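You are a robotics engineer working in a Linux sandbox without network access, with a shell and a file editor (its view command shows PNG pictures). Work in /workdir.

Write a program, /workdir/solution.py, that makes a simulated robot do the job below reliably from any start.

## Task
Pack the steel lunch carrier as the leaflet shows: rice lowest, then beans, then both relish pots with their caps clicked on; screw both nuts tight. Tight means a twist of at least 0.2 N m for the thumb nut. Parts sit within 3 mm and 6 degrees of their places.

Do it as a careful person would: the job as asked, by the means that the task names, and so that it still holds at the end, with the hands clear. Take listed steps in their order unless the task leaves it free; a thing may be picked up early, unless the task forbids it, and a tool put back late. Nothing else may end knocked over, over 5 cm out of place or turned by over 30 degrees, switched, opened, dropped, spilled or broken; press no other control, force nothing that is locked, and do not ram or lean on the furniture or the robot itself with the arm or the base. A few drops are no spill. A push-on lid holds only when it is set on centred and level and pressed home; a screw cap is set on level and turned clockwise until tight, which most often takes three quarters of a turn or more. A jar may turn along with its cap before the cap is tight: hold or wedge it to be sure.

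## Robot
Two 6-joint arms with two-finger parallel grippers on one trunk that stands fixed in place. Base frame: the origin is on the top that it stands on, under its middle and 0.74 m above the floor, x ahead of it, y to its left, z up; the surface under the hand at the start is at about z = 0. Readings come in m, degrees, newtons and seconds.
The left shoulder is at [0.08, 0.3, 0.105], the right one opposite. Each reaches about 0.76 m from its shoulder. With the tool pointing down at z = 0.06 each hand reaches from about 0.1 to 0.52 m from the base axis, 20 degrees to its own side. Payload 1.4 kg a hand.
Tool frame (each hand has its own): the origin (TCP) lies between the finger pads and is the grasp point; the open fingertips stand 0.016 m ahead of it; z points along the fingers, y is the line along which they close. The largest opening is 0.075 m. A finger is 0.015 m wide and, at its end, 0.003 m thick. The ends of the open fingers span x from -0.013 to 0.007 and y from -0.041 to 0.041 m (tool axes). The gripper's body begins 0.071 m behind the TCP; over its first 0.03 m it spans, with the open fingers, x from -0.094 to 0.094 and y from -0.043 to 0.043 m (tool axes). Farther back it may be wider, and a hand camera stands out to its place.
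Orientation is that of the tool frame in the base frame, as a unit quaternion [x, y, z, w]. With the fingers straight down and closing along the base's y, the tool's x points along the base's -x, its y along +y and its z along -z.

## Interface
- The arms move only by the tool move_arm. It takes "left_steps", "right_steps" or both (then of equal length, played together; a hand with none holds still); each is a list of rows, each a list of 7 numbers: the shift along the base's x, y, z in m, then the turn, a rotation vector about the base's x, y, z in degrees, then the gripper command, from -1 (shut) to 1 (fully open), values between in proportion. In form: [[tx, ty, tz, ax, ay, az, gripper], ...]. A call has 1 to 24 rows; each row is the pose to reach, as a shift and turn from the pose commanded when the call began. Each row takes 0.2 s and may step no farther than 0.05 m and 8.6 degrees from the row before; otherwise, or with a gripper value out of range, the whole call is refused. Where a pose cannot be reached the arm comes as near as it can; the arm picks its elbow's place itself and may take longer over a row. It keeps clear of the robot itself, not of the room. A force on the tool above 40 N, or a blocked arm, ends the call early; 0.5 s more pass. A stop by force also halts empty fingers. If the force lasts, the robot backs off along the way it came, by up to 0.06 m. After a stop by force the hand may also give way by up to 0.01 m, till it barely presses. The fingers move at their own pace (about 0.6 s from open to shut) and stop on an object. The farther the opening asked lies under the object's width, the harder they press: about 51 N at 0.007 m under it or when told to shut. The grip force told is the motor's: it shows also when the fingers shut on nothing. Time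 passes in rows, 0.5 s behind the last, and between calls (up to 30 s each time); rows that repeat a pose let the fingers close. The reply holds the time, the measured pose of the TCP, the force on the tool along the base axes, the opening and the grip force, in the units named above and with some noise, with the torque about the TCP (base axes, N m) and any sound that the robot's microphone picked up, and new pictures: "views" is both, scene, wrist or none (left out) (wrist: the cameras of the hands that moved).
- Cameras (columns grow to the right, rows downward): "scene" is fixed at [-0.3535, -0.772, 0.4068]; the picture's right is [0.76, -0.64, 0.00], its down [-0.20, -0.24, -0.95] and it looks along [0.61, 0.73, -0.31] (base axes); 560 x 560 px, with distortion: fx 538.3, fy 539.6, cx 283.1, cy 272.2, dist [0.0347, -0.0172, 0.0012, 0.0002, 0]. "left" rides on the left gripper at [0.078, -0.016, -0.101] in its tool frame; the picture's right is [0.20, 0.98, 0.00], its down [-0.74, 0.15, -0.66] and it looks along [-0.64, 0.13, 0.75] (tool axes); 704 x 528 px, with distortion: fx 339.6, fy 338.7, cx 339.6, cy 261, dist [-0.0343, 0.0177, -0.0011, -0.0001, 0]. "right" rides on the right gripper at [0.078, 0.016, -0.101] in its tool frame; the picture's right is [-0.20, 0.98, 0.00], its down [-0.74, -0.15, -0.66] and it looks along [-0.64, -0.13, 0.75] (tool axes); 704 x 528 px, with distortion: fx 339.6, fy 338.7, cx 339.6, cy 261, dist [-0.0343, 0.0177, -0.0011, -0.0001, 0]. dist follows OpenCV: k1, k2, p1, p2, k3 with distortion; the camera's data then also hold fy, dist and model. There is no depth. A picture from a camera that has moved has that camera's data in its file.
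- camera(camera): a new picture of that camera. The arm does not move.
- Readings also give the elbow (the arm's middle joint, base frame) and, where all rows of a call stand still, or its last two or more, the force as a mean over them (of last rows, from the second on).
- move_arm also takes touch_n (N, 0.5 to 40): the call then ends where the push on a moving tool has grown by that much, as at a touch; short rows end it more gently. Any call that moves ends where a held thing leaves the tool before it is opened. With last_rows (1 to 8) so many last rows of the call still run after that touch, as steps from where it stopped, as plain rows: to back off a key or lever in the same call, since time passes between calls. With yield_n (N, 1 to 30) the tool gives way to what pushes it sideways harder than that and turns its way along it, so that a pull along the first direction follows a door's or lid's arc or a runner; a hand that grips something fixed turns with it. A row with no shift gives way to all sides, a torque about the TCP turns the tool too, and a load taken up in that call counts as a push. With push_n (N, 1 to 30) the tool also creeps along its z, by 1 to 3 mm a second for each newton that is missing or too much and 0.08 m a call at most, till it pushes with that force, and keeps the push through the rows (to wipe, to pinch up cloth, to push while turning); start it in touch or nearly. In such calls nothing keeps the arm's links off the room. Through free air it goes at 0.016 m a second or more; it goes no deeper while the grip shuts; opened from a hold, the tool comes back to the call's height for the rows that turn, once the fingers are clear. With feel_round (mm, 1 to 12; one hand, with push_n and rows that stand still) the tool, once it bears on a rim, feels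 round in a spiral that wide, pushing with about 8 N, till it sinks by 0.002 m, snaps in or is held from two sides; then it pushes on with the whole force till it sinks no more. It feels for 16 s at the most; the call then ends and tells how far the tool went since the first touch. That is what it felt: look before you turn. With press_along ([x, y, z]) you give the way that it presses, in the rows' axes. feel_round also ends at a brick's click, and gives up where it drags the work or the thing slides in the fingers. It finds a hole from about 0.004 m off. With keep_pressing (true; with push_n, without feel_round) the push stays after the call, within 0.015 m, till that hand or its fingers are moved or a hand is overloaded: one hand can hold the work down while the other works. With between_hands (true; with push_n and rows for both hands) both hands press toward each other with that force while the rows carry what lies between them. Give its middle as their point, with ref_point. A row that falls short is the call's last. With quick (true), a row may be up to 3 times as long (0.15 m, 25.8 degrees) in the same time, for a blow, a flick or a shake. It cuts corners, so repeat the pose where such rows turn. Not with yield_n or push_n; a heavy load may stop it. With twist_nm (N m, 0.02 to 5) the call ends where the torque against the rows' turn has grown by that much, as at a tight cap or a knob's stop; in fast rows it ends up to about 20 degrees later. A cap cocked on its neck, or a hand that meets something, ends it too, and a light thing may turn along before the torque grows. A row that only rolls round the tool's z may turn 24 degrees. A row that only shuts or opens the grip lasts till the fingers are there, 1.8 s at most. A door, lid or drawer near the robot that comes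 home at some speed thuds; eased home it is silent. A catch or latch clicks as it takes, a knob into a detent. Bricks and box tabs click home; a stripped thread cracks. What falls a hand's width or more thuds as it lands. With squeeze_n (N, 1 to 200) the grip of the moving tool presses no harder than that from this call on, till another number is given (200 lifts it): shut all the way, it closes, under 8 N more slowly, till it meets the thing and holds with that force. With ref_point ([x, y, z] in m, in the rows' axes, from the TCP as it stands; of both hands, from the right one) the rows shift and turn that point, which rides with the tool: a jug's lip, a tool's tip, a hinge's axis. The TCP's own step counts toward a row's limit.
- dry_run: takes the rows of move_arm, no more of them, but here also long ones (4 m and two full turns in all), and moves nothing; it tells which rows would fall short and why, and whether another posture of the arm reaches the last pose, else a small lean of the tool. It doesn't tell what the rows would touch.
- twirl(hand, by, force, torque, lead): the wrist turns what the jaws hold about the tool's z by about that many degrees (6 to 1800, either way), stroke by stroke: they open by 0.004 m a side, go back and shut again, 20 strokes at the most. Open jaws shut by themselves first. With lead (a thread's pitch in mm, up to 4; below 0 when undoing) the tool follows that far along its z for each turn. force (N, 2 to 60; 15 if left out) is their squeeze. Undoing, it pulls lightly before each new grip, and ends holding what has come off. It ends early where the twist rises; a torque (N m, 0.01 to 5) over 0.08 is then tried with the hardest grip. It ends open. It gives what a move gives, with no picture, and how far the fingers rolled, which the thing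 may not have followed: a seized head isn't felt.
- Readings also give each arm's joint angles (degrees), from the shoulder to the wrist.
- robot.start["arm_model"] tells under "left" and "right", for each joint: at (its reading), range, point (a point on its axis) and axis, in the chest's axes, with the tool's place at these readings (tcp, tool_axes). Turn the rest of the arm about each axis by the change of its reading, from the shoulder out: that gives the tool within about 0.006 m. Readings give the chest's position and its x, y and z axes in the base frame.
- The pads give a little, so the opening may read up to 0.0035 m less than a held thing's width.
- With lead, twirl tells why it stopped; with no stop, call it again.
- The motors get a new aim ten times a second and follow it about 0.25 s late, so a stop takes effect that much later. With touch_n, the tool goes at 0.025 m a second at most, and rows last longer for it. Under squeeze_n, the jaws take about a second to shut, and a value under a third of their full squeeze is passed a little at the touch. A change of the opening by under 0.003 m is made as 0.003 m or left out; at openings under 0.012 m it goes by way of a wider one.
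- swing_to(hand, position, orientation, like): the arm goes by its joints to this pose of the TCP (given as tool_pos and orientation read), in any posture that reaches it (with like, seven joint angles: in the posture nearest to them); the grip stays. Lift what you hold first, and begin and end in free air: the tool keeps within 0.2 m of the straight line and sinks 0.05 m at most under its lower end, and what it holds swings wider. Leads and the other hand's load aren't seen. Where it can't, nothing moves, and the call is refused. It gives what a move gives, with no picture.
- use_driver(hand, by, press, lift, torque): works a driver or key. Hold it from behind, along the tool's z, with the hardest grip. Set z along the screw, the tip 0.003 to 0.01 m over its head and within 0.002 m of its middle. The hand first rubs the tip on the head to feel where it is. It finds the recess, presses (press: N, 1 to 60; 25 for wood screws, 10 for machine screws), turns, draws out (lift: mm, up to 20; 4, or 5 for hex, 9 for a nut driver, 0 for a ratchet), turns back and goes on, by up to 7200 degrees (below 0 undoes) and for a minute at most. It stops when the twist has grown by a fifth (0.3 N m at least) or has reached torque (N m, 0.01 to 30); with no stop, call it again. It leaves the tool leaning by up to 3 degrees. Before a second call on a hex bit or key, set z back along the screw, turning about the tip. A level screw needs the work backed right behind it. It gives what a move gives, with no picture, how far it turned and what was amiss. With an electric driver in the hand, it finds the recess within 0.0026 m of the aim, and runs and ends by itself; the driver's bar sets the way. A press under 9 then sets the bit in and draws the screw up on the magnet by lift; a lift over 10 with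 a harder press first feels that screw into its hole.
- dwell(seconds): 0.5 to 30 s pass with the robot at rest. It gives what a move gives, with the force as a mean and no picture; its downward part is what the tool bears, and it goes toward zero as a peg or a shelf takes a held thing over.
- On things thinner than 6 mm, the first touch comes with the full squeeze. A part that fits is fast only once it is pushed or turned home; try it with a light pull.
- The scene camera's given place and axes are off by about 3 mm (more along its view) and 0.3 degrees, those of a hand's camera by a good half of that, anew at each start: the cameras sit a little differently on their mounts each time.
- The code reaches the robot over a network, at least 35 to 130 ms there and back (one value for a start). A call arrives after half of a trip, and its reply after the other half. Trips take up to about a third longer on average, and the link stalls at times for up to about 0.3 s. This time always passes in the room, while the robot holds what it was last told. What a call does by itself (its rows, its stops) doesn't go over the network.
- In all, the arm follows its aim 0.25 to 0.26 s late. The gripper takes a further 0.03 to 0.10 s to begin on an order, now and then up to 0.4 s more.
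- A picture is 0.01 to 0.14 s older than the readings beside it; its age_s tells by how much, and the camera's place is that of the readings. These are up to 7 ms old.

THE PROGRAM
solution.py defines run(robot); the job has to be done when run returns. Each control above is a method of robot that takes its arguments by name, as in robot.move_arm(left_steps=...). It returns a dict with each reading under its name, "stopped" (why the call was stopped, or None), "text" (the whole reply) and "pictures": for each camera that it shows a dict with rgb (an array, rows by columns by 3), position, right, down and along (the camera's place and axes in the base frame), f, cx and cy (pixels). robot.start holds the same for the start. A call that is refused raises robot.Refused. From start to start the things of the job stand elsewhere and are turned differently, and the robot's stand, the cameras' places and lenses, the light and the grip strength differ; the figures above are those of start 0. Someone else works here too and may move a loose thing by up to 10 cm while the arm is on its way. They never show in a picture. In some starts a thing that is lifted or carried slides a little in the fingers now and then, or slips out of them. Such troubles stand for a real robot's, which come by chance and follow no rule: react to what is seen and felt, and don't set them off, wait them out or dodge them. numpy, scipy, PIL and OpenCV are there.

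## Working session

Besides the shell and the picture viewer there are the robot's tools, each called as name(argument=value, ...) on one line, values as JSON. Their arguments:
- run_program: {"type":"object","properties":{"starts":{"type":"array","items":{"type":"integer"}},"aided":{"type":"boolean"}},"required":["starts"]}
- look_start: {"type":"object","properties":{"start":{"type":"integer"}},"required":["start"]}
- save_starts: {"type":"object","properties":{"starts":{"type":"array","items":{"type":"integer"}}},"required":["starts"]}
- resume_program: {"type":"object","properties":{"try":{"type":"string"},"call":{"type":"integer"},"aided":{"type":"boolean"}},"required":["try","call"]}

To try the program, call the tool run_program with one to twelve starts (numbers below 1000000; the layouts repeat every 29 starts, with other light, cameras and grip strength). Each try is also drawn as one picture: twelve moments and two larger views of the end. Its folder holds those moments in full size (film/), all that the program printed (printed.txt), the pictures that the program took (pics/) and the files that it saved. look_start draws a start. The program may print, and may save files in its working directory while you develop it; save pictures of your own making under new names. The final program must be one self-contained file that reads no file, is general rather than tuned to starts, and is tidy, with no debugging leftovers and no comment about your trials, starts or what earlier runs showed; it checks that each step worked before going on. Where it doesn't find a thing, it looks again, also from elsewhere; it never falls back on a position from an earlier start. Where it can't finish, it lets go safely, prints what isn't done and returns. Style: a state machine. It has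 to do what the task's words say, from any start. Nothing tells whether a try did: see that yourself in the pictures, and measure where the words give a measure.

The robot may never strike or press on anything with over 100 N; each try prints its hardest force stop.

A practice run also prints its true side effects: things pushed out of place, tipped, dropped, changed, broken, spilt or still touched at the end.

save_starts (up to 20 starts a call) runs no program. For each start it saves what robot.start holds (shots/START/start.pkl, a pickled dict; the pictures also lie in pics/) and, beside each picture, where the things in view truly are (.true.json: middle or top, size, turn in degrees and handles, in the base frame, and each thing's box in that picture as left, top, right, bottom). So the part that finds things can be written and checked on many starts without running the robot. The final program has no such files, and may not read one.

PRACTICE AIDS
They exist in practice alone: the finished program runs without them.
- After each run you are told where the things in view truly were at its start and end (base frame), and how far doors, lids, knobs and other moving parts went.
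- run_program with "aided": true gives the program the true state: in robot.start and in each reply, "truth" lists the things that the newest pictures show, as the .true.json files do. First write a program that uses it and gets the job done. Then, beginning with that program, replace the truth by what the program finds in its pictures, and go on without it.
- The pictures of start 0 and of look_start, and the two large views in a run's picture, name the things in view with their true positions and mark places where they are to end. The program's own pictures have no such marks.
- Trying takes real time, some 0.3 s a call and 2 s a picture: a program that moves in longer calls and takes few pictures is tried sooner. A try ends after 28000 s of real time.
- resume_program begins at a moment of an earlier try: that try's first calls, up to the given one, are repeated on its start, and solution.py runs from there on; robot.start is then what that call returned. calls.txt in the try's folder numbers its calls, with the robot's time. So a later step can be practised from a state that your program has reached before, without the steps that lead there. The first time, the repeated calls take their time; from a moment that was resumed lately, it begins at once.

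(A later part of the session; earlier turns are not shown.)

```bash
cd /workdir/dev && cat src/f_world.py src/g_grips.py src/h_hands.py
```

```text
# ---------------------------------------------------------------- what is known of the room

class World:
    """Both arms, and the things they have seen."""

    VIEWPOINTS = {
        "left": [((210, 314, 130), 0, 0), ((230, 400, 110), 35, 5), ((300, 290, 120), -70, 15), ((200, 200, 130), -20, 0),
                 ((300, 330, 120), 70, -10), ((330, 400, 130), 0, 0), ((330, 200, 130), -20, 0), ((170, 380, 150), 20, 15)],
        "right": [((200, -290, 130), 0, 0), ((210, -370, 100), -10, 0), ((220, -270, 130), 50, 0), ((270, -310, 190), -10, 15),
                  ((220, -300, 130), -60, 10), ((200, -220, 150), 20, 0), ((240, -420, 180), -20, 5)]}
    FRAME_VIEWS = {"left": [((220, 60, 205), -65, 15), ((240, -10, 205), -90, 25), ((250, 130, 170), -80, 5)],
                   "right": [((220, -220, 205), 70, 15), ((170, -110, 205), 25, 15), ((190, -190, 205), 45, 15)]}
    AREAS = {"left": upright((270, 314, BOARD_TOP)), "right": upright((250, -320, BOARD_TOP), 90)}
    MIDDLE = upright((230, -80, 0), -90)
    STOCK = {"left": {LID: 3, RICE: 3}, "right": {CAP: 2, POT: 2, NUT: 2, BAR: 1, SPOON: 1, FORK: 1}}

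    def __init__(self, robot):
        self.left, self.right = Arm(robot, "left"), Arm(robot, "right")
        for arm in (self.left, self.right):
            find_mount(View(robot.start["pictures"][arm.side], arm.chain, arm.q, arm.width))
        self.forget(0)

    def forget(self, attempt):
        """Begin a survey afresh; each new attempt looks from somewhat other places."""
        self.things, self.packed, self.strays, self.surveys, self.floors, self.frame = [], [], [], {}, {}, None
        self.fixtures = np.zeros((0, 4))
        self.shift = place(upright((0, 0, 15), 130 * attempt), 25 * X) * bool(attempt)

    def obstacles(self, *but):
        clouds = [np.c_[place(thing.pose, thing.part.beads[:, :3]), thing.part.beads[:, 3]]
                  for thing in self.things if thing not in but]
        return np.vstack([self.fixtures] + clouds)

    def go(self, arm, goal):
        arm.travel(goal, self.obstacles(arm.load))

    def look(self, arm):
        view = arm.look()
        view.blockers = self.things
        return view

    def look_from(self, arm, viewpoint):
        self.go(arm, arm.leaned(shifted(hand_pose(*viewpoint), self.shift)))
        return self.look(arm)

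    def survey(self, arm, reach):
        """Find the things on this arm's side, and calibrate the arm on them."""
        stock, area, known, views, found = self.STOCK[arm.side], self.AREAS[arm.side], list(self.things), [], []
        for number, viewpoint in enumerate(self.VIEWPOINTS[arm.side]):
            if number >= 3 and len(found) == sum(stock.values()):
                break
            view = self.look_from(arm, viewpoint)
            views.append(view)
            if found:
                line_up(view, found)
                calibrate(views, found, (8, 6, 4, 3, 2), 0.15)
            else:
                found = first_sight(view, next(iter(stock)), area, reach, 3)
            found = sifted(views, found, stock)
            sure = [thing.part for thing in found if support(views, thing) > thing.part.least + 0.15]
            lacking = [part for part, count in stock.items() if sure.count(part) < count]
            found += [thing for part in lacking for thing in spot([view], part, area, reach, stock[part] + 1)]
            found = sifted(views, found, stock)
            self.things[:] = known + found
            calibrate(views, found)
        if len(found) < sum(stock.values()):
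            raise Trouble(f"not all parts were found on the {arm.side}")
        self.surveys[arm] = views, found
        self.floors[arm] = cv2.convexHull(np.array([thing.at[:2] for thing in found], np.float32))
        return views, found

    def survey_board(self):
        views, found = self.survey(self.left, (180, 230))
        tins = [thing for thing in found if thing.part in TINS]
        likeness = [tin_likeness([view for view in views if support([view], tin) > 0.4], tin) for tin in tins]
        parts = max(itertools.permutations(TINS), key=lambda order: sum(like[part] for like, part in zip(likeness, order)))
        for tin, part in zip(tins, parts):
            tin.part, tin.outline = part, part.outline

    def survey_tray(self):
        """Find the small parts; the block that holds the cutlery is where that stands."""
        _, found = self.survey(self.right, (150, 170))
        first, second = (thing.at for thing in found if thing.part in CUTLERY)
        self.fixtures = np.c_[place(upright((first + second) / 2, heading(first - second)), BLOCK_EDGES), np.ones(len(BLOCK_EDGES))]

    def survey_frame(self, arm):
        """Find the frame, and tie this arm's calibration to it."""
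        views, found = self.surveys[arm]
        frame, sightings = None, 0
        for viewpoint in self.FRAME_VIEWS[arm.side]:
            view = self.look_from(arm, viewpoint)
            for seen in spot([view], FRAME, frame.pose if frame else self.MIDDLE, 9 if frame else 110, turn=4 if frame else 28):
                frame = frame or seen
                view.slack[:3] += frame.at - seen.at
                view.update()
                views.append(view)
                sightings += 1
            if sightings == 2:
                break
        if frame is None:
            raise Trouble("the frame was not found")
        calibrate(views, found + [frame], (6, 4, 3, 2, 2), 0.3)
        if self.frame:
            frame.expected, frame.spread = self.frame.pose, leeway(0.2, 0.2, 0.1, 0.1)
            calibrate(views, found + [frame])
        else:
            self.frame = frame
            self.things.append(frame)
            self.packed.append(frame)


# ---------------------------------------------------------------- choosing a grip

def pinch(point, yaw, pitch, floor):
    """The hand that pinches a part at point, with its fingertips at the height floor."""
    return hand_pose(point, yaw, pitch) @ pose((0, 0, (point[2] - floor - 16.5) / np.cos(pitch * DEG)))


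@dataclass
class Grip:
    """Where and how a part is held: the opening before, the widths while held, and its weight."""

    spots: list
    floor: float
    pitches: tuple
    opening: float
    widths: tuple
    weight: float
    squeeze: float = 200.0
    lift: float = 30.0

    def hands(self, pitches=()):
        return [pinch(point, yaw, pitch, self.floor) for pitch in pitches or self.pitches for point, yaw in self.spots]


def wall_spots(turns_, sides):
    """Places on a tin's rim, to the right (1) or left (-1) of its ears' line, turned this far round it."""
    return [(place(upright((0, 0, 41), side * turn), -side * Y * RIM_RADIUS), side * turn) for turn in turns_ for side in sides]


def wall_grip(weight):
    """Held by its right wall, a tin leaves the frame in the camera's sight."""
    return Grip(wall_spots((12, -12, 24), (1,)), 36, (28, 34, 37), 18, (0.6, 6), weight)


GRIPS = {RICE: wall_grip(2.5), BEANS: wall_grip(2.5), RELISH: wall_grip(1.2),
         LID: Grip([(Z * 6.5, 0)], 2.2, (12, 20, 28, 35), 30, (13, 20), 0.5),
         POT: Grip([(Z * 12, 0)], 8, (0, 5, 35, 30, 40), 45, (33, 40), 0.3, squeeze=25),
         CAP: Grip([(Z * 5.5, 0)], 2, (8, 3, 32, 26), 45, (33, 40), 0.05, squeeze=20),
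         BAR: Grip([((-7, 0, 39.4), 0)], 27, (28, 20, 35), 28, (9, 16), 0.9),
         NUT: Grip([(Z * 11, 0)], 4, (20, 16, 24, 12), 33, (21, 28), 0.1, squeeze=30),
         SPOON: Grip([(Z * 120, 0)], 110, (15, 8, 22), 18, (0.3, 12), 0.2, lift=45),
         FORK: Grip([(Z * 120, 0)], 110, (15, 22, 30, 8), 18, (0.3, 12), 0.2, lift=45)}


def spare_hands(part):
    """Hand poses that serve only to move a part that stands close to the arm's foot."""
    grip = replace(GRIPS[part], spots=wall_spots((12, -12, 45, -45), SIDES)) if part in TINS else GRIPS[part]
    hands = grip.hands((0, -12, -17, -22, -27))
    return hands + [shifted(hand, 4 * X) for hand in hands if part in (POT, CAP, NUT)]


def ease(arm, grip, T, obstacles, heights):
    """How far a hand pose, raised to these heights, keeps from the joints' limits, the robot's body and the obstacles."""
    least = 9.0
    for height in heights:
        q = arm.solve(raised(T, height))
        least = min(least, arm.chain.margin(q))
        if least < -6:
            return -np.inf
        gaps = [arm.clearance(raised(T, height), opening, obstacles) for opening in (grip.opening, np.mean(grip.widths))]
        least = min(least, 0.6 * arm.room(q), 1.5 * min(gaps))
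    return least - abs(q[5]) / 4


def turns(arm, part, T, hand, obstacles, heights=(0, 30)):
    """The turns that leave a part at pose T the same, each with its ease for this hand pose, the easiest first."""
    poses = [T @ upright((0, 0, 0), turn) for turn in np.arange(0, 360, part.period or 8)]
    rated = [(ease(arm, GRIPS[part], turned @ hand, obstacles, heights), turned) for turned in poses]
    return sorted(rated, key=lambda option: -option[0])


def drawn_up(arm, part, T, hand, height):
    """The hand that holds a part this high above pose T; cutlery is turned in its hole as far as the joints need."""
    if part not in CUTLERY:
        return arm.eased(raised(T @ hand, height))
    poses = [raised(T @ upright((0, 0, 0), angle) @ hand, height) for angle in (0, 15, -15, 30, -30, 45, -45, 60, -60)]
    return next((above for above in poses if arm.margin(above) > 4), poses[0])


def suited_hands(arm, part, T, obstacles, heights):
    """The hand poses that suit a part's goal nearly as well as any does, the best first."""
    rated = [(min(turns(arm, part, T, hand, obstacles, heights)[0][0], 5.5), hand) for hand in GRIPS[part].hands()]
    rated.sort(key=lambda option: -option[0])
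    say('  suited', [(round(e, 1), round(180 - tilt_of(h))) for e, h in rated[:5]])  #D
    return [hand for rating, hand in rated if rating > max(rated[0][0] - 1.5, -2)]


def first_grasp(arm, things, hands, obstacles, failed, least):
    """A thing, turned as it is to be taken, and the first of these hand poses with which the arm gets at it."""
    def fresh(T):
        return all(norm(between(T, old) * vec(1, 1, 1, 60, 60, 60)) > 6 for old in failed)

    options = []
    for hand, thing in itertools.product(hands, things):
        rated = turns(arm, thing.part, thing.pose, hand, obstacles(thing), (0, 10 if thing.part in (POT, *CUTLERY) else 30))
        options += [(rating, thing, T, hand) for rating, T in rated if fresh(T @ hand)][:3]
        if any(option[0] > 5.5 for option in options):
            break
    options = sorted(options, key=lambda option: -option[0])[:8]
    for spare, (rating, thing, T, hand) in itertools.product((6, 2), options):
        if rating > least and arm.margin(T @ hand) > 0.7 and arm.allows(T @ hand, spare):
            say('  grasp', thing.part.name, rating, T[:3, 3], 'pitch', 180 - tilt_of(hand), 'yaw', wrap(heading((T @ hand)[:3, 1]) - 90))  #D
            thing.pose = T
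            return thing, hand
    return None


def widest_arc(arm, nut, hand, obstacles):
    """The first and last yaw of the longest clockwise stroke with this hand pose, for a nut that ends at this point."""
    def free(yaw):
        return ease(arm, GRIPS[NUT], upright(nut, yaw) @ hand, obstacles, (-1, 14)) > 2.5

    run = max([list(run) for usable, run in itertools.groupby(range(220, -140, -5), free) if usable], key=len, default=[])
    if len(run) < 8:
        raise Trouble("the hand has no room to turn the nut")
    spare = max(len(run) - 25, 0) // 2
    return run[spare], run[-1 - spare]


# ---------------------------------------------------------------- handling things by sight

class Hands(World):
    """Takes, carries and sets things, each time after a close look that trims the arm."""

    CLOSE = leeway(1.5, 1.5, 0.5, 0.3)
    NEARING = (12, 9, 6, 4, 3, 2, 2)

    def close_look(self, arm):
        view = self.look(arm)
        view.spread = self.CLOSE
        if arm.load:
            self.see_load(arm, view)
        return view

    @staticmethod
    def trim(arm, view):
        arm.trim = view.tool @ inverse(arm.chain.tool_pose(view.q))
        if arm.load:
            arm.load.pose = view.tool @ arm.hold

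    def see_load(self, arm, view):
        """Fit how the load sits in the fingers; that it has slid is believed only where it fits clearly better so."""
        load, held, fits = arm.load, view.tool @ arm.hold, []
        load.outline = join(load.part.outline, *load.part.foot)
        pinched = place(inverse(arm.hold), (0, 0, 5))
        if load.part in CUTLERY:
            firm, slid = leeway(0.5, 0.7, 0.5, 0.3), leeway(1, 5, 6, 0.3)
        else:
            firm, slid = leeway(0.7, 0.7, 0.7, 1.5), leeway(4, 4, 6, 4)
        for spread, bonus, along in ((firm, 0.06, 0), (slid, 0, 0), (slid, 0, -4), (slid, 0, 4))[:4 if load.part is BAR else 2]:
            load.expect(held @ pose(X * along), spread, pinched)
            fits.append((fit_alone(view, load, self.NEARING) + bonus, load.pose))
        if max(quality for quality, _ in fits) < load.part.least:
            for drop, tip in itertools.product((0, 5, 10), (-8, 0, 8)):
                load.expect(turned_about(view.tool[:3, 3], view.tool[:3, 1] * tip * DEG) @ raised(held, -drop), slid, pinched)
                fits.append((fit_alone(view, load, self.NEARING[1:]) - 0.05, load.pose))
        arm.hold_quality, load.pose = max(fits[:1] + [option for option in fits if option[0] > load.part.least], key=lambda option: option[0])
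        arm.hold = inverse(view.tool) @ load.pose
        say('   load', [round(float(q), 2) for q, _ in fits[:2]], len(fits), between(held, load.pose) * D6, arm.width)  #D

    def see_loose(self, arm, thing):
        """Look at a standing thing from close by."""
        view = self.close_look(arm)
        thing.outline = thing.part.outline
        standing = leeway(3, 0.1, 0.05, 8 if thing.part in CUTLERY else 2)
        thing.expect(thing.pose, standing if tilt_of(thing.pose) < 0.5 else leeway(3, 2, 2, 2))
        quality = fit([view], thing, self.NEARING)
        say('   loose', quality, between(thing.expected, thing.pose) * D6, view.slack * D6); drawn(view, [thing], f'p{arm.robot.n}')  #D
        if quality < 0.85 * thing.part.least or norm(view.slack[:3]) > 6:
            thing.pose = thing.expected
            raise Lost(f"the {thing.part.name} is not where it was")
        if thing.part in TINS:
            thing.pose = by_its_ears(view, thing.pose)
        self.trim(arm, view)
        for other in self.things:
            if other not in (thing, *self.packed, *self.strays) and other.part not in CUTLERY and norm(other.at - thing.at) < 170:
                probe = Thing(other.part, other.pose, leeway(3, 0.1, 0.05, 3))
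                say('    nb', other.part.name, tally([view], probe)[1] / len(probe.outline), fit_alone(view, Thing(other.part, other.pose, probe.spread), self.NEARING[1:])) if tally([view], probe)[1] > 0.2 * len(probe.outline) else 0  #D
                if tally([view], probe)[1] > 0.3 * len(probe.outline) and fit_alone(view, probe, self.NEARING[1:]) < 0.3:
                    self.strays.append(other)
                    raise Strayed(f"a {other.part.name} nearby is not where it was")

    def carrier(self, spread):
        """The frame with all that is packed in it, as one thing."""
        top = max(thing.at[2] for thing in self.packed if thing.part in (FRAME, *TINS))
        shown = [thing for thing in self.packed if thing.part is not LID or thing.at[2] > top]
        outline = join(*[moved(thing.outline, inverse(self.frame.pose) @ thing.pose) for thing in shown])
        return Thing(Part("carrier", outline), self.frame.pose, spread)

    def move_carrier(self, T):
        shift = T @ inverse(self.frame.pose)
        for thing in self.packed:
            thing.pose = tidy_pose(place(shift, thing.at), (shift @ thing.pose)[:3, :3])

    def see_carrier(self, arm, base):
        """Look at the carrier, then at the one thing in it that is to bear the load."""
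        first, fits = self.close_look(arm), []
        for spread, needed in ((leeway(0.7, 0.05, 0.03, 0.2), 0), (leeway(4, 0.05, 0.03, 4), 0.12)):
            view, carrier = copy.copy(first), self.carrier(spread)
            adjust([(view, carrier)], self.NEARING)
            hits, count = tally([view], carrier)
            fits.append(((hits + 5) / (count + 20) - needed, view, carrier))
            say('   carrier', fits[-1][0], count, between(self.frame.pose, carrier.pose)[[0, 1, 5]] * D6[[0, 1, 5]], view.slack * D6, chance(view, carrier))  #D
        quality, view, carrier = max(fits, key=lambda option: option[0])
        drawn(view, [carrier] + [arm.load] * bool(arm.load), f'p{arm.robot.n}')  #D
        if quality < 0.25 or norm(view.slack[:3]) > 7:
            raise CarrierLost("the carrier is not where it was")
        self.move_carrier(carrier.pose)
        base.expect(base.pose, leeway(0.5, 0.1, 0.03, 0.3))
        fit_alone(view, base, (4, 3, 2, 2))
        say('   base', between(base.expected, base.pose) * D6)  #D
        self.trim(arm, view)
        return view

    def find_carrier(self, arm):
        """Look for the carrier from the arm's own side, keeping a load upright."""
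        pitch = 180 - tilt_of(arm.hold) if arm.load else 25
        side = np.sign(arm.chain.foot[1])
        for x, y in ((240, 190), (300, 160), (200, 230)):
            spot = vec(self.frame.at[0] * 0.3 + x * 0.7, self.frame.at[1] + side * y, 170)
            try:
                view = self.look_from(arm, (spot, heading(self.frame.at - spot), pitch))
            except Lost:
                raise
            except Trouble:
                continue
            carrier = self.carrier(STANDING)
            shown = carrier.outline[view.unblocked(view.trace(carrier.outline, carrier.pose)[0])]
            view.blockers = [arm.load] if arm.load else []
            found = [Thing(Part("carrier", shown), T) for T, _ in
                     search([view], thinned(shown, 120), carrier.pose, 111, 3, np.arange(-20, 21, 4), most=3)]
            fits = [(fit_alone(view, seen, self.NEARING), seen) for seen in found]
            quality, carrier = max(fits, key=lambda option: option[0], default=(0, None))
            say('  find carrier', quality, carrier and between(self.frame.pose, carrier.pose) * D6); drawn(view, [carrier] * bool(carrier), f'p{arm.robot.n}')  #D
            if quality > 0.4 and tally([view], carrier)[0] > 60:
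                return self.move_carrier(carrier.pose)
        raise CarrierLost("the carrier was not found")

    def take(self, arm, thing, hand):
        """Look at a thing from just above, and shut the fingers on it."""
        grip = GRIPS[thing.part]
        goal = thing.pose @ hand
        arm.move(raised(goal, 12), goal, step=12)
        arm.settle(goal, 0.9)
        if norm(arm.miss(goal)) > 3:
            raise Trouble(f"the fingers do not get round the {thing.part.name}")
        arm.load, arm.widths, arm.hold = thing, grip.widths, inverse(hand)
        arm.grip(0, squeeze_n=grip.squeeze)
        say('  shut', arm.width, arm.reply[arm.side + '_finger_force'], between(goal, arm.pose) * D6)  #D
        arm.hold = pose(place(inverse(arm.pose), goal[:3, 3]) * vec(1, 0, 1)) @ inverse(hand)

    def lift(self, arm, goal):
        arm.force, arm.force_point = Z * GRIPS[arm.load.part].weight, place(arm.hold, Z * 15)
        arm.move(goal, step=10)
        self.close_look(arm)

    @staticmethod
    def let_go(arm):
        """Ease off, open, and rise clear of what was held."""
        thing = arm.load
        arm.relax()
        thing.pose, thing.outline = arm.pose @ arm.hold, thing.part.outline
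        arm.grip(GRIPS[thing.part].opening)
        arm.load = None
        arm.move(arm.leaned(raised(arm.pose, 25), 1), step=10)

    def stand(self, arm, spot, hand):
        """Stand the load, taken with this hand pose, at a free spot; one that hangs lower or askew is let down less far."""
        thing = arm.load
        goal = spot @ hand
        goal = raised(goal, spot[2, 3] + thing.part.beads[:, 2].min() - place(goal @ arm.hold, thing.part.beads[:, :3])[:, 2].min())
        self.go(arm, drawn_up(arm, thing.part, goal @ arm.hold, inverse(arm.hold), GRIPS[thing.part].lift))
        arm.move(raised(goal, 4), step=12)
        arm.move(raised(goal, -3), step=3, touching=True)
        self.let_go(arm)
        thing.pose = upright((*thing.at[:2], spot[2, 3]), yaw_of(thing.pose))

    def free_spot(self, arm, thing, hands):
        """A free spot among the surveyed things where the arm gets at a thing with all these hand poses, turned for the first."""
        area, hull, obstacles = self.AREAS[arm.side], self.floors[arm], self.obstacles(thing)
        spots = [shifted(area, (x, y, 0)) for x in range(-150, 151, 10) for y in range(-150, 151, 10)]
        spots = [T for T in spots if cv2.pointPolygonTest(hull, tuple(T[:2, 3]), False) > 0]
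        planes = thing.part.planes[:-2]
        gaps = [(place(inverse(T), obstacles[:, :3]) @ planes[:, :3].T + planes[:, 3]).max(1).min() for T in spots]
        roomy = [T for T, gap in zip(spots, gaps) if gap > min(14, max(gaps) - 1) and gap > 5]
        options = []
        for T in sorted(roomy, key=lambda T: abs(norm(T[:3, 3] - arm.chain.foot) - 220))[:30]:
            rated = [turns(arm, thing.part, T, hand, obstacles)[0] for hand in hands]
            options.append((min(rating for rating, _ in rated), rated[0][1]))
            if options[-1][0] > 7:
                break
        rating, spot = max(options, key=lambda option: option[0], default=(0, None))
        say('  spot', len(roomy), len(options), rating, spot is not None and spot[:3, 3])  #D
        if rating <= 0:
            raise Trouble(f"there is no free spot for the {thing.part.name}")
        return spot

    def find(self, arm, thing):
        """Look for a thing that was moved or dropped: from here, from above its last place, then from all round."""
        others = [other for other in self.things if other is not thing]
        above = [((*thing.at[:2] + shift, 170), heading(thing.at - arm.chain.foot), 0)
                 for shift in (vec(20, 0), vec(0, 60), vec(0, -60))]
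        for number, viewpoint in enumerate([None] + above + self.VIEWPOINTS[arm.side]):
            try:
                view = self.look_from(arm, viewpoint) if viewpoint else self.look(arm)
            except Trouble:
                continue
            view.blockers = others
            for level in (BOARD_TOP, 0)[:1 + bool(number)]:
                around = upright((*thing.at[:2], level), yaw_of(thing.pose))
                for seen in spot([view], thing.part, around, 120 if number < 4 else 200, 4, 32 if number < 2 else 88):
                    if all(norm(seen.at - other.at) > 20 + 40 * (thing.part in TINS) for other in others):
                        say('  found', thing.part.name, number, level, seen.at, yaw_of(seen.pose), support([view], seen)); drawn(view, [seen], f'p{arm.robot.n}')  #D
                        thing.expect(upright(seen.at, yaw_of(seen.pose)), STANDING)
                        return
        raise Trouble(f"the {thing.part.name} was not found")
```

```bash
cd /workdir/dev && cat src/i_packer.py | head -270
```

```text
# ---------------------------------------------------------------- the job

@dataclass(eq=False)
class Step:
    """One part to pack, at a spot on what an earlier step packed (or on the frame).

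    It begins to fit in at the height entry above its spot, with the points given by tips,
    and is brought there at the height over. A step that tightens names the step that set its nut on.
    """

    name: str
    side: str
    part: Part
    spot: tuple
    entry: float = 0.0
    over: float = 0.0
    on: "Step" = None
    tips: tuple = ((0, 0, 0),)
    tightens: "Step" = None
    thing: Thing = None
    done: bool = False


def leaflet():
    """The steps in the leaflet's order. One nut alone would lever the bar up, so both are run down before either is tightened."""
    def tin(part, level):
        z = PLATE_TOP + level * TIER
        return Step(part.name, "left", part, (0, 0, z), ROD_TOP - EAR_BOTTOM - z, ROD_TOP + 15 - z,
                    tips=[(side * ROD_X, 0, EAR_BOTTOM) for side in SIDES])

    def lid(step):
        return Step(f"lid of the {step.name}", "left", LID, (0, 0, LID_SEAT), 9, max(ROD_TOP + 15 - step.spot[2] - LID_SEAT, 30), step)

    rice, beans, relish = (tin(part, level) for level, part in enumerate(TINS))
    places = dict(zip(("left", "right"), SIDES))
    pots = [Step(f"{name} relish pot", "right", POT, (side * SEAT_X, 0, SEAT_TOP), 3, 55, relish) for name, side in places.items()]
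    caps = [Step(f"cap of the {pot.name}", "right", CAP, (0, 0, CAP_SEAT), 7, 38, pot) for pot in pots]
    bar = Step(BAR.name, "right", BAR, (0, 0, BAR_SEAT), ROD_TOP - BAR_SEAT, 33, tips=[(side * ROD_X, 0, 0) for side in SIDES])
    nuts = [Step(f"{name} thumb nut", "right", NUT, (side * ROD_X, 0, THREAD_START), 7, 21) for name, side in places.items()]
    twists = [Step(f"{word} of the {nut.name}", "right", NUT, (*nut.spot[:2], NUT_SEAT), tightens=nut)
              for word in ("tightening", "second tightening") for nut in nuts[::-1]]
    cutlery = [Step(part.name, "right", part, (side * SOCKET_X, SOCKET_Y, PLATE_TOP), SOCKET_TOP - PLATE_TOP, 70)
               for part, side in zip(CUTLERY, SIDES)]
    return [rice, lid(rice), beans, lid(beans), relish, *pots, *caps, lid(relish), bar, *nuts, *twists, *cutlery]


class Packer(Hands):
    """The state machine: each state does its part, checks it, and returns the next state."""

    RESTS = {"left": ((250, 290, 170), -10, 10), "right": ((240, -330, 195), -10, 15)}
    MOST_TROUBLES = 20
    SIDESTEPS = [(0, 0, 0)] * 2 + [rotation(Z * angle * DEG) @ X * 1.6 for angle in (0, 120, 240, 180, 300, 60)]
    NUT_GAP, NUDGE, HOLD_DOWN, TIGHT = 1.0, 4.0, 10.0, 0.35

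    def __init__(self, robot):
        super().__init__(robot)
        self.robot, self.steps, self.step, self.arm = robot, leaflet(), None, self.right
        self.hand = self.gripped = self.origin = self.spot = np.eye(4)
        self.aside = self.arc = None
        self.troubles, self.jams, self.regrips, self.failed, self.idle_twists = 0, 0, 0, [], []

    def run(self, state):
        while state:
            say('>', state.__name__, self.robot.n)  #D
            try:
                state = state()
            except Exception as trouble:
                say(__import__('traceback').format_exc()) if not isinstance(trouble, Trouble) else 0  #D
                state = self.recover(trouble, state)

    def recover(self, trouble, state):
        """The state that mends a trouble; a refused call or a fit that breaks down counts as one."""
        print(f"{self.step.name if self.step else 'survey'}: {trouble}")
        say('TROUBLE', trouble, self.robot.n)  #D
        self.troubles += 1
        if state in (self.give_up, self.finish):
            return self.finish if state == self.give_up else self.report
        if self.troubles > self.MOST_TROUBLES or state == self.look_round:
            return self.give_up
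        if state == self.seek:
            return self.look_round
        if state == self.seek_carrier and not isinstance(trouble, Lost):
            return self.carry if self.arm.load else self.start_over
        if self.step is None:
            return self.survey_all
        mends = {Lost: self.seek, Strayed: self.seek_stray, CarrierLost: self.seek_carrier, Stuck: self.back_off}
        if type(trouble) in mends:
            return mends[type(trouble)]
        if state in (self.pick, self.grasp_nut) and not self.arm.load:
            self.failed.append(self.step.thing.pose @ self.hand)
        if state in (self.carry, self.put_aside):
            self.failed.append(self.origin @ self.hand)
        return self.start_over

    # ---- helpers

    @property
    def base(self):
        return self.step.on.thing if self.step.on else self.frame

    @property
    def seat(self):
        """The pose at which the step's thing is to end."""
        return self.base.pose @ self.spot

    def goal(self, height=0.0):
        """The hand's pose with the load this high above its seat; after a jam, a little to one side."""
        sidestep = self.SIDESTEPS[self.jams % len(self.SIDESTEPS)]
        return shifted(self.seat, Z * height + sidestep) @ inverse(self.arm.hold)

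    def misses(self, height):
        return self.arm.miss(self.goal(height), place(self.arm.hold, self.step.tips))

    @property
    def standoff(self):
        """How high the load is above its seat."""
        return self.misses(0)[:, 2].mean()

    def near_seat(self, *but):
        """The obstacles round the step's seat."""
        return self.obstacles(*but, {CAP: self.base, NUT: self.frame}.get(self.step.part))

    def at_seat(self, thing, within=12):
        return norm((thing.at - self.seat[:3, 3])[:2]) < within

    def sits(self, thing):
        standoff = (place(thing.pose, self.step.tips) - place(self.seat, self.step.tips))[:, 2].max()
        turn = norm(between(self.seat, thing.pose)[3:])
        return self.at_seat(thing, 3) and standoff < (1.5 if thing.part is NUT else 3) and turn < 6 * DEG

    def check_hold(self):
        """One picture cannot tell well how a small round part has slid, so that is gripped anew; each time more is put up with."""
        slide = between(self.gripped, self.arm.hold) / (1 + self.regrips / 2)
        unseen = self.step.part is not POT and self.arm.hold_quality < 0.35 / (1 + self.regrips)
        if self.step.part in (POT, CAP, NUT) and (unseen or norm(slide[:3]) > 1.8 or norm(slide[3:]) > 2.5 * DEG):
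            self.regrips += 1
            raise Trouble(f"the {self.step.part.name} has slid in the fingers")

    def rest(self, arm):
        self.go(arm, arm.leaned(hand_pose(*self.RESTS[arm.side])))

    def see_packed(self):
        """Whether the step's thing shows at or just above its seat."""
        thing, fits = self.step.thing, []
        last = thing.pose
        thing.pose, thing.outline = self.seat, thing.part.outline
        view = self.see_carrier(self.arm, self.base)
        if thing.part in (NUT, *CUTLERY):
            seated, astray = leeway(0.7, 1, 1, 3), leeway(1, 4, 4, 4)
        else:
            seated, astray = leeway(1.5, 1, 1, 0.3), leeway(4, 4, 4, 4)
        for height, spread, bonus in ((0, seated, 0.12), (0, astray, 0), (6, astray, 0)):
            thing.expect(raised(self.seat, height), spread)
            quality = fit_alone(view, thing, self.NEARING[1:])
            fits.append(((quality + bonus) * (bonus > 0 or thing.at[2] > self.seat[2, 3] - 1.5), thing.pose))
        quality, thing.pose = max(fits, key=lambda option: option[0])
        if thing.part in TINS:
            thing.pose = by_its_ears(view, thing.pose)
        say('  PLACED', self.step.name, [round(float(q), 2) for q, _ in fits], between(self.seat, thing.pose) * D6, truth(self, thing)); drawn(view, [thing], f'q{self.robot.n}')  #D
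        if quality < 0.4:
            thing.pose = last
        return quality >= 0.4

    # ---- states: the survey and the choice of a step

    def survey_all(self):
        self.forget(self.troubles)
        self.survey_board()
        self.survey_frame(self.left)
        self.rest(self.left)
        self.go(self.right, self.right.leaned(hand_pose((380, -290, 190), 0, 15)))
        self.survey_tray()
        self.survey_frame(self.right)
        return self.next_step

    def next_step(self):
        checkpoint(self)  #D
        step = next((step for step in self.steps if not step.done), None)
        if step is None:
            return self.finish
        say('=====', step.name)  #D
        self.step, self.spot = step, pose(step.spot)
        self.troubles, self.jams, self.regrips, self.failed = 0, 0, 0, []
        if step.tightens:
            step.thing = step.tightens.thing
        return self.start_over

    def start_over(self):
        """Get the step's arm ready with an empty hand, and the other one out of its way."""
        arm = getattr(self, self.step.side)
        if arm is not self.arm:
            self.rest(self.arm)
        self.arm = arm
        if arm.load:
            return self.release if self.at_seat(arm.load) and self.standoff < 4 else self.put_back
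        return self.grasp_nut if self.step.part is NUT and self.step.thing in self.packed else self.choose

    # ---- states: taking a thing

    def choose(self):
        """Choose the thing and the grip; a thing that cannot be gripped well where it stands is moved first."""
        step, arm = self.step, self.arm
        things = [step.thing] if step.thing else [t for t in self.things if t.part is step.part and t not in self.packed]
        hands = suited_hands(arm, step.part, self.seat, self.near_seat(*things), (0, min(step.entry + 15, step.over)))
        nearest_first = sorted(things, key=lambda thing: norm(thing.at - arm.chain.foot))
        ways = [(things, hands)] + [([thing], spare_hands(step.part)) for thing in nearest_first if hands and step.part not in CUTLERY]
        for least, (choice, poses) in itertools.product((2.5, -2), ways):
            grasp = first_grasp(arm, choice, poses, self.obstacles, self.failed, least)
            if grasp:
                self.aside = None if poses is hands else self.free_spot(arm, grasp[0], (grasp[1], hands[0]))
                step.thing, self.hand = grasp
                return self.pick
        self.failed.clear()
        raise Trouble(f"the {step.name} cannot be gripped")

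    def pick(self):
        arm, thing, grip = self.arm, self.step.thing, GRIPS[self.step.part]
        arm.opening = grip.opening
        self.go(arm, arm.eased(raised(thing.pose @ self.hand, 30)))
        self.see_loose(arm, thing)
        self.take(arm, thing, self.hand)
        self.gripped = arm.hold
        if self.at_seat(thing):
            self.lift(arm, raised(arm.pose, max(self.seat[2, 3] + self.step.entry + 12 - thing.at[2], 10)))
        else:
            self.origin = thing.pose
            self.lift(arm, drawn_up(arm, thing.part, arm.pose @ arm.hold, inverse(arm.hold), grip.lift))
        self.check_hold()
        return self.carry if self.aside is None else self.put_aside

    def put_aside(self):
        self.stand(self.arm, self.aside, self.hand)
        return self.choose

    def put_back(self):
        """Stand the load where it was taken, to grip it anew."""
        arm = self.arm
        if self.at_seat(arm.load):
            self.rise()
        rating, spot = turns(arm, arm.load.part, self.origin, self.hand, self.obstacles(arm.load))[0]
        self.stand(arm, spot if rating > 0 or arm.load.part in CUTLERY else self.free_spot(arm, arm.load, [self.hand]), self.hand)
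        return self.choose

    # ---- states: setting it in

    def carry(self):
        """Bring the load over its seat, turned the way that suits the arm best."""
        step, arm = self.step, self.arm
        seat, hand, obstacles = self.base.pose @ pose(step.spot), inverse(arm.hold), self.near_seat(step.thing)
        if step.part is NUT:
            self.arc = widest_arc(arm, seat[:3, 3] + Z * (NUT_SEAT - THREAD_START), hand, obstacles)
            rating, seat = 0, upright(seat[:3, 3], self.arc[0])
        else:
            rating, seat = turns(arm, step.part, seat, hand, obstacles, (0, min(step.entry + 15, step.over)))[0]
        say('  carry', rating)  #D
        if rating < -3:
            raise Trouble(f"the {step.name} has slid in the fingers")
        self.spot = inverse(self.base.pose) @ seat
        self.go(arm, arm.leaned(self.goal(step.over)))
        self.see_carrier(arm, self.base)
        self.check_hold()
        return self.line_up

    def line_up(self):
        """Take a second look where that shows more, and settle just above where the load fits in."""
        step, arm = self.step, self.arm
        if step.part is BAR:
            above = self.goal(step.over)
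```

```bash
cd /workdir/dev && cat src/i_packer.py | tail -n +271; cat head.txt tail.txt rec.py auto.py x11.py x15.py
```

```text
            aside = 22 * above[:3, 1] * -np.sign(arm.chain.mount[1, 3]) + 20 * np.cross(Z, above[:3, 1])
            arm.move(above, arm.leaned(shifted(above, aside)), step=15)
            self.see_carrier(arm, self.base)
            arm.move(self.goal(step.over - 3), step=12)
        elif step.part in (*TINS, LID):
            arm.move(self.goal(step.entry + 12), step=15)
            self.see_carrier(arm, self.base)
        arm.move(self.goal(step.entry + 4), step=12)
        arm.settle(self.goal(step.entry + 4), 0.6, place(arm.hold, step.tips), 14)
        say('  set', self.misses(step.entry + 4).ravel())  #D
        if norm(self.misses(step.entry + 4)).max() > 3.5:
            raise Stuck(f"something is in the way of the {step.name}")
        return self.lower

    def lower(self):
        """Let the load down and press it lightly home; the arm's lag tells where it stands on something."""
        step, arm = self.step, self.arm
        arm.heard = ""
        for number, height in enumerate(np.arange(step.entry - 12, 4, -16)):
            arm.move(self.goal(height), step=6 if number else 3, touching=True)
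            say('  down', height, self.misses(height).ravel(), force(arm))  #D
            if self.misses(height)[:, 2].mean() > 6:
                raise Stuck(f"the {step.name} does not go in")
        arm.move(self.goal(-2), step=3, touching=True)
        say('  push', self.misses(0).ravel(), force(arm))  #D
        if self.standoff > (3.2 if step.part in (CAP, *CUTLERY) else 2):
            self.feel_in()
        for push in (4, 8):
            if self.standoff > 1.5:
                arm.press(-Z * push, place(arm.hold, Z * 8))
                say('  push', self.misses(0).ravel(), force(arm))  #D
        say('  down 0', self.misses(0).ravel(), force(arm))  #D
        if self.standoff > (1.8 + self.jams / 4 if step.part is NUT else 3.5):
            raise Stuck(f"the {step.name} does not go home")
        return {CAP: self.press_cap, NUT: self.run_nut_down}.get(step.part, self.release)

    def feel_in(self):
        """Rub the load round a growing spiral, under a light push, until all its tips have sunk in."""
        arm, sunk = self.arm, self.standoff - 2.2 * len(self.step.tips)
        arm.force, arm.force_point = -Z * 2, place(arm.hold, Z * 8)
        for laps in np.arange(0, 3, 1 / 12).reshape(-1, 3):
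            arm.move(*[shifted(self.goal(self.standoff), rotation(Z * lap * 360 * DEG) @ X * (1.5 + lap)) for lap in laps], touching=True)
            say('  feel', laps[-1], self.misses(0).ravel(), force(arm))  #D
            if self.standoff < max(sunk, 1):
                break

    def rise(self):
        """Draw the load straight up out of its seat."""
        arm = self.arm
        arm.force = Z * GRIPS[self.step.part].weight
        depth = self.step.entry - self.standoff
        if depth > -5:
            arm.move(raised(arm.pose, max(depth + 2, 0)), arm.leaned(raised(arm.pose, depth + 10), 1), step=8, touching=True)

    def back_off(self):
        self.rise()
        self.jams += 1
        return {2: self.seek_carrier, 0: self.put_back}.get(self.jams % len(self.SIDESTEPS), self.carry)

    def press_cap(self):
        """Press the cap harder and harder until it snaps on."""
        arm = self.arm
        arm.grip(0, squeeze_n=45)
        for push in range(12, 40, 3):
            pressed = arm.press(-Z * push, place(arm.hold, Z * 8))
            say('  press', push, self.misses(0).ravel(), force(arm), arm.width)  #D
            if "snap" in arm.heard or not pressed:
                break
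        arm.relax()
        return self.release

    def release(self):
        self.let_go(self.arm)
        if self.step.part in (POT, CAP):
            self.arm.move(self.arm.leaned(raised(self.arm.pose, self.step.over - 20), 1), step=15)
        return self.inspect

    def inspect(self):
        """See that the thing sits in its seat; one that does not is taken up again."""
        step, arm, thing = self.step, self.arm, self.step.thing
        shows = self.see_packed()
        if not (shows and self.sits(thing)):
            unwound = turned_about(thing.at, Z * 25 * DEG * np.sign(arm.q[5] * arm.chain.axes[0, 2]))
            self.go(arm, arm.leaned(unwound @ raised(arm.pose, 15)))
            if not (self.see_packed() or shows):
                raise Lost(f"the {step.part.name} does not show in its place")
        if step.part is NUT and thing not in self.packed:
            self.packed.append(thing)
        if step.part is CAP and "snap" not in arm.heard:
            raise Trouble(f"the {step.name} has not clicked")
        if step.part is not CAP and not self.sits(thing):
            raise Trouble(f"the {step.part.name} does not sit in its place")
        play = (thing.at - self.seat[:3, 3]) * vec(1, 1, 0) * (step.part in (LID, POT))
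        thing.pose = shifted(self.base.pose @ pose(self.spot[:3, 3]), play)
        if thing not in self.packed:
            self.packed.append(thing)
        step.done = True
        return self.next_step

    # ---- states: the nuts

    def grasp_nut(self):
        """Grip a nut that is on its rod, at the beginning of a stroke."""
        arm, nut = self.arm, self.step.thing
        self.hand = GRIPS[NUT].hands()[len(self.failed) % len(GRIPS[NUT].pitches)]
        self.arc = widest_arc(arm, place(self.frame.pose, (*self.step.spot[:2], NUT_SEAT)), self.hand, self.near_seat(nut))
        arm.opening = GRIPS[NUT].opening
        self.go(arm, arm.leaned(raised(upright(nut.at, self.arc[0]) @ self.hand, 25)))
        view = self.see_carrier(arm, self.frame)
        nut.expect(upright(nut.at, self.arc[0]), leeway(1, 0.5, 0.05, 0.05))
        quality = fit_alone(view, nut, self.NEARING[2:])
        say('  nut', quality, between(nut.expected, nut.pose) * D6, self.arc)  #D
        if quality < 0.8 * NUT.least:
            raise CarrierLost("the nut does not show on its rod")
        self.take(arm, nut, self.hand)
        return self.tighten_nut if self.step.tightens else self.run_nut_down

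    def stroke(self, axis, first, last, pace, **options):
        """Swing the hand round a nut's axis, by pace degrees a row; tells whether it ran without a stop by twist."""
        yaws = np.linspace(first, last, int(np.ceil(abs(last - first) / pace)) + 1)[1:]
        hands = [upright(axis, yaw) @ inverse(self.arm.hold) for yaw in (*yaws, last)]
        ran = self.arm.move(*hands, touching=not self.arm.opening, **options)
        if not ran and "torque" not in (self.arm.reply["stopped"] or ""):
            raise Trouble("the hand was stopped while it turned the nut")
        return ran

    def grip_anew(self, axis, yaw, squeeze):
        self.arm.grip(GRIPS[NUT].opening)
        self.stroke(axis, yaw, self.arc[0], 5.5)
        self.arm.grip(0, squeeze_n=squeeze)

    def run_nut_down(self):
        """Press the nut into its thread, and turn it down to just above the bar; two stops in one stroke mean that it is there."""
        arm, (first, last) = self.arm, self.arc
        start = min(self.step.thing.at[2] - self.frame.at[2], THREAD_START)
        axis = np.r_[(arm.pose @ arm.hold)[:2, 3], self.frame.at[2] + start]
        degrees = max(start - NUT_SEAT - self.NUT_GAP, 0.1) / THREAD_LEAD * 360
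        count = int(np.ceil(degrees / (first - last)))
        last = first - degrees / count
        say('  run down', self.arc, start, count)  #D
        self.spot = pose((*self.step.spot[:2], NUT_SEAT + self.NUT_GAP))
        for number in range(count):
            if number:
                self.grip_anew(axis, last, GRIPS[NUT].squeeze)
            arm.force = -Z * 3 * (number < 2)
            ran = self.stroke(axis, first, last, 5.5, twist_nm=0.2)
            if not ran:
                reached = last + np.clip(wrap(yaw_of(arm.pose @ arm.hold) - last), 5, first - last)
                ran = self.stroke(axis, reached, last, 3, twist_nm=0.2)
            say('   stroke', number, between(upright(axis, last), arm.pose @ arm.hold) * D6, arm.twist, arm.width) if number % 5 == 0 or not ran else 0  #D
            if not ran:
                break
            self.idle_twists.append(arm.twist)
            if arm.force.any():
                arm.relax()
            axis[2] -= THREAD_LEAD * (first - last) / 360
        return self.release

    def tighten_nut(self):
        """Turn the nut by small steps until it bears the twist beyond the arm's own friction.

        A push on it keeps the carrier from turning along.
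        """
        arm, (first, last) = self.arm, self.arc
        axis = np.r_[(arm.pose @ arm.hold)[:2, 3], self.step.thing.at[2]]
        friction = np.clip(np.median(self.idle_twists or [0]), 0.04, 0.2)
        yaws = np.arange(first, last - 1, -self.NUDGE)
        arm.grip(0, squeeze_n=200)
        for _ in range(int(4 * 360 / (first - last))):
            arm.press(-Z * self.HOLD_DOWN, place(arm.hold, Z * 8))
            for yaw, onward in zip(yaws, yaws[1:]):
                axis[2] = max(axis[2] - THREAD_LEAD * self.NUDGE / 360, self.seat[2, 3])
                ran = self.stroke(axis, yaw, onward, 3, twist_nm=self.TIGHT + 0.1)
                say('   twist', _, yaw, ran, between(upright(axis, onward), arm.pose @ arm.hold) * D6, arm.twist, force(arm))  #D
                if not ran or arm.twist - friction > self.TIGHT:
                    return self.release
            arm.relax()
            self.grip_anew(axis, yaws[-1], 200)
        raise Trouble("the nut does not get tight")

    # ---- states: mending and ending

    def seek(self):
        """The step's thing was moved or has left the fingers; near its seat it may have fallen into it."""
        arm, thing = self.arm, self.step.thing
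        thing.outline = thing.part.outline
        if arm.load:
            thing.pose, arm.load, arm.force = arm.pose @ arm.hold, None, np.zeros(3)
            arm.grip(GRIPS[thing.part].opening)
            arm.move(arm.leaned(raised(arm.pose, 25), 1), step=10)
        side = np.sign(arm.chain.foot[1])
        viewpoints = (self.goal(self.step.over + 15), hand_pose(self.frame.at + vec(0, side * 140, 205), -side * 75, 10))
        for viewpoint in viewpoints if self.at_seat(thing, 60) else ():
            self.go(arm, arm.leaned(viewpoint))
            if self.see_packed():
                return self.inspect
        return self.look_round

    def look_round(self):
        self.find(self.arm, self.step.thing)
        return self.start_over

    def seek_stray(self):
        self.find(self.arm, self.strays[-1])
        return self.start_over

    def seek_carrier(self):
        self.find_carrier(self.arm)
        if self.arm.load:
            return self.carry
        if self.step.thing and self.step.thing not in self.packed:
            self.step.thing.pose = self.seat
        return self.start_over

    def give_up(self):
        """Set down what is in the hand."""
        if self.arm.load:
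            if self.step.thing in self.packed or self.at_seat(self.arm.load) and self.standoff < self.step.entry:
                self.let_go(self.arm)
            else:
                self.put_back()
        return self.finish

    def finish(self):
        self.rest(self.arm)
        return self.report

    def report(self):
        missing = [step.name for step in self.steps if not step.done]
        print("Not done: " + ", ".join(missing) if missing else "The lunch carrier is packed.")
        say('END', missing)  #D
"""Packs the steel lunch carrier as its leaflet shows.

The left arm stacks the rice, bean and relish tins with their lids. The right arm sets the relish pots in,
clicks their caps on, lays the bar on, screws both thumb nuts tight, and stands the spoon and fork in their sockets.
Things are found, and the arms calibrated, by fitting the parts' outlines to the hand cameras' pictures.
The state machine is the class Packer. Lengths are in mm, forces in N, twists in N m, and yaws and pitches in degrees.
"""



def run(robot):
    packer = Packer(robot)
    packer.run(packer.survey_all)


# ---- dev recorder
import pickle, time, os, sys
np.set_printoptions(precision=2,suppress=True,linewidth=220)
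D6=vec(1,1,1,1/DEG,1/DEG,1/DEG)
FH=open('log.txt','w')
def say(*a): print(*[round(float(x),2) if isinstance(x,(float,np.floating)) else x for x in a],file=FH,flush=True)
def strip(d):
    d=dict(d); d['pictures']={k:{a:b for a,b in p.items() if a!='rgb'} for k,p in d.get('pictures',{}).items()}; return d
class Rec:
    def __init__(s,robot):
        s.r=robot; s.start=robot.start; s.Refused=robot.Refused; s.n=0; s.f=open('rec.pkl','wb'); pickle.dump(('start',{},strip(robot.start)),s.f); s.t0=time.time(); s.truth={}; s.last=robot.start; s.note(robot.start)
    def note(s,d):
        if d.get('truth'): s.truth=d['truth']
    def __getattr__(s,name):
        if name.startswith('__'): raise AttributeError(name)
        def call(**kw):
            s.n+=1
            d=getattr(s.r,name)(**kw); pickle.dump((name,kw,strip(d)),s.f); s.f.flush(); s.note(d); s.last=d
            extra={k:v for k,v in d.items() if k not in ('text','pictures','truth','time_s','stopped','taken') and 'joints allow' not in k and not k.startswith(('left_','right_','chest'))}
            if extra or d.get('stopped'): say('  #',s.n,name,d.get('stopped') or extra)
            return d
        return call
def cal(a): return a.side,a.chain.calibration[:6]/DEG,a.chain.calibration[6:9]
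import copyreg, io
class _P(pickle.Pickler):
    def persistent_id(s,o):
        if isinstance(o,Rec): return 'robot'
        if isinstance(o,Part): return 'part:'+o.name
        if isinstance(o,np.ndarray) and o.ndim>=2 and o.shape[0]==528: return 'none'
        if isinstance(o,type) and o.__name__ in globals() and globals()[o.__name__] is o and o.__module__==Rec.__module__: return 'cls:'+o.__name__
def dump(obj,r,name):
    with open(f'state_{name}.pkl','wb') as f: _P(f).dump((obj,r.n))
    say('== state',name,'at call',r.n)
def load(r,run,name):
    import glob
    class U(pickle.Unpickler):
        def persistent_load(s,k):
            if k=='robot': return r
            if k=='none': return None
            if k.startswith('cls:'): return globals()[k[4:]]
            return next((p for p in globals().values() if isinstance(p,Part) and p.name==k[5:]),None)
    obj,r.n=U(open(glob.glob(f'/workdir/runs/{run}*/state_{name}.pkl')[0],'rb')).load(); return obj
def drawn(v,things,name,sc=1.5):
    im=cv2.resize((255*np.clip(v.image[:,:,::-1]*.8,0,1)**.75).astype(np.uint8),None,fx=sc,fy=sc,interpolation=cv2.INTER_CUBIC)
    for t in things:
        P,off,n,w=v.measure(t.outline,t.pose,3)
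        for u,o,ww in zip(v.project(P),off,w): cv2.circle(im,tuple(((u+.5)*sc*16-8).astype(int)),16,(0,255,0) if ww>.5 and abs(o)<.7 else (0,255,255) if ww>.3 and abs(o)<1.5 else (255,0,255),-1,cv2.LINE_AA,4)
    cv2.imwrite(name+'.jpg',im[::-1,::-1].copy(),[1,92])
def force(a): return vec(*a.reply[a.side+'_contact_force'])
def tru(r,name): return [(t['centre'],t['yaw'],t['tilt'],t['foot_top_z']) for t in r.truth if name in t['name']]
def checkpoint(W): dump(W,W.arm.robot,'s%d'%sum(s.done for s in W.steps)); say('clock',time.time()-W.robot.t0,'cpu',time.process_time(),'sim',W.robot.last.get('time_s'))
def chance(view,thing):
    def sup(T):
        _,o,_,w=view.measure(thing.outline,T,3); return (w*(abs(o)<1)).sum()/max(len(o),1),len(o)
    a,n=sup(thing.pose); return 'n=%d on=%.2f off=%.2f'%(n,a,np.mean([sup(shifted(thing.pose,d))[0] for d in ((6,0,0),(-6,0,0),(0,6,0),(0,-6,0))]))
KEYS={'lid':'lid','relish pot':'relish pot','cap':'cap','thumb nut':'nut','carrying bar':'bar','spoon':'spoon','fork':'fork'}
def truth(W,thing):
    tr=W.arm.robot.truth; fr=[t for t in tr if 'frame' in t['name']]
    if fr: W.__dict__['_fr']=upright(vec(*fr[0]['centre'][:2],0)*1000,fr[0]['yaw'])@pose((0,-14.1,0))
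    if '_fr' not in W.__dict__: return ''
    rel=place(inverse(W.frame.pose),thing.at); k=KEYS.get(thing.part.name,thing.part.name)
    c=[(place(inverse(W._fr),vec(*t['centre'][:2],t['foot_top_z'][0])*1000),t) for t in tr if t['name'].endswith(k) or k in t['name'] and k!='relish pot']
    if not c: return ''
    p,t=min(c,key=lambda x:norm(x[0]-rel)); return 'TRUE',p.round(1),round(wrap(t['yaw']-yaw_of(W._fr),thing.part.period or 360)),t['tilt']
def revive(r,run,name):
    W=load(r,run,name); W.robot=r; W.__dict__.setdefault('shift',np.zeros(3))
    for a in (W.left,W.right): a.__dict__.setdefault('heard',''); a.__dict__.setdefault('widths',(0,0))
    for t in W.things: t.outline=t.part.outline; t.__dict__.setdefault('pivot',np.eye(4))
    W.__dict__.setdefault('idle_twists',[]); W.__dict__.setdefault('strays',[]); W.__dict__.setdefault('regrips',0)
    F=W.frame.pose; G=tidy_pose(F[:3,3],F[:3,:3])
    for t in W.packed: T=G@np.linalg.inv(F)@t.pose; t.pose=tidy_pose(T[:3,3],T[:3,:3])
    new=leaflet(); old={b.name:b for b in W.steps}
    for a in new:
        if a.name in old: a.thing,a.done=old[a.name].thing,old[a.name].done
    W.steps=new; return W
def auto(robot):
    import json
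    r=Rec(robot); t=robot.start.get('time_s'); ix=json.load(open('/workdir/dev/index.json'))
    _,run_,s,n=min(ix,key=lambda e:abs((e[0] or 0)-t)); say('resume',run_,s,n,t,_)
    W=revive(r,run_,s)
    for a in (W.left,W.right): a.__dict__.setdefault('hold_quality',1.)
    return r,W,int(s[1:])
def run(robot):
    r=Rec(robot); W=Packer(r)
    W.run(W.survey_all)
def run(robot):
    r,W,k=auto(robot)
    W.steps=W.steps[:k+1]
    Packer.finish=lambda W: None
    W.run(W.next_step)
```

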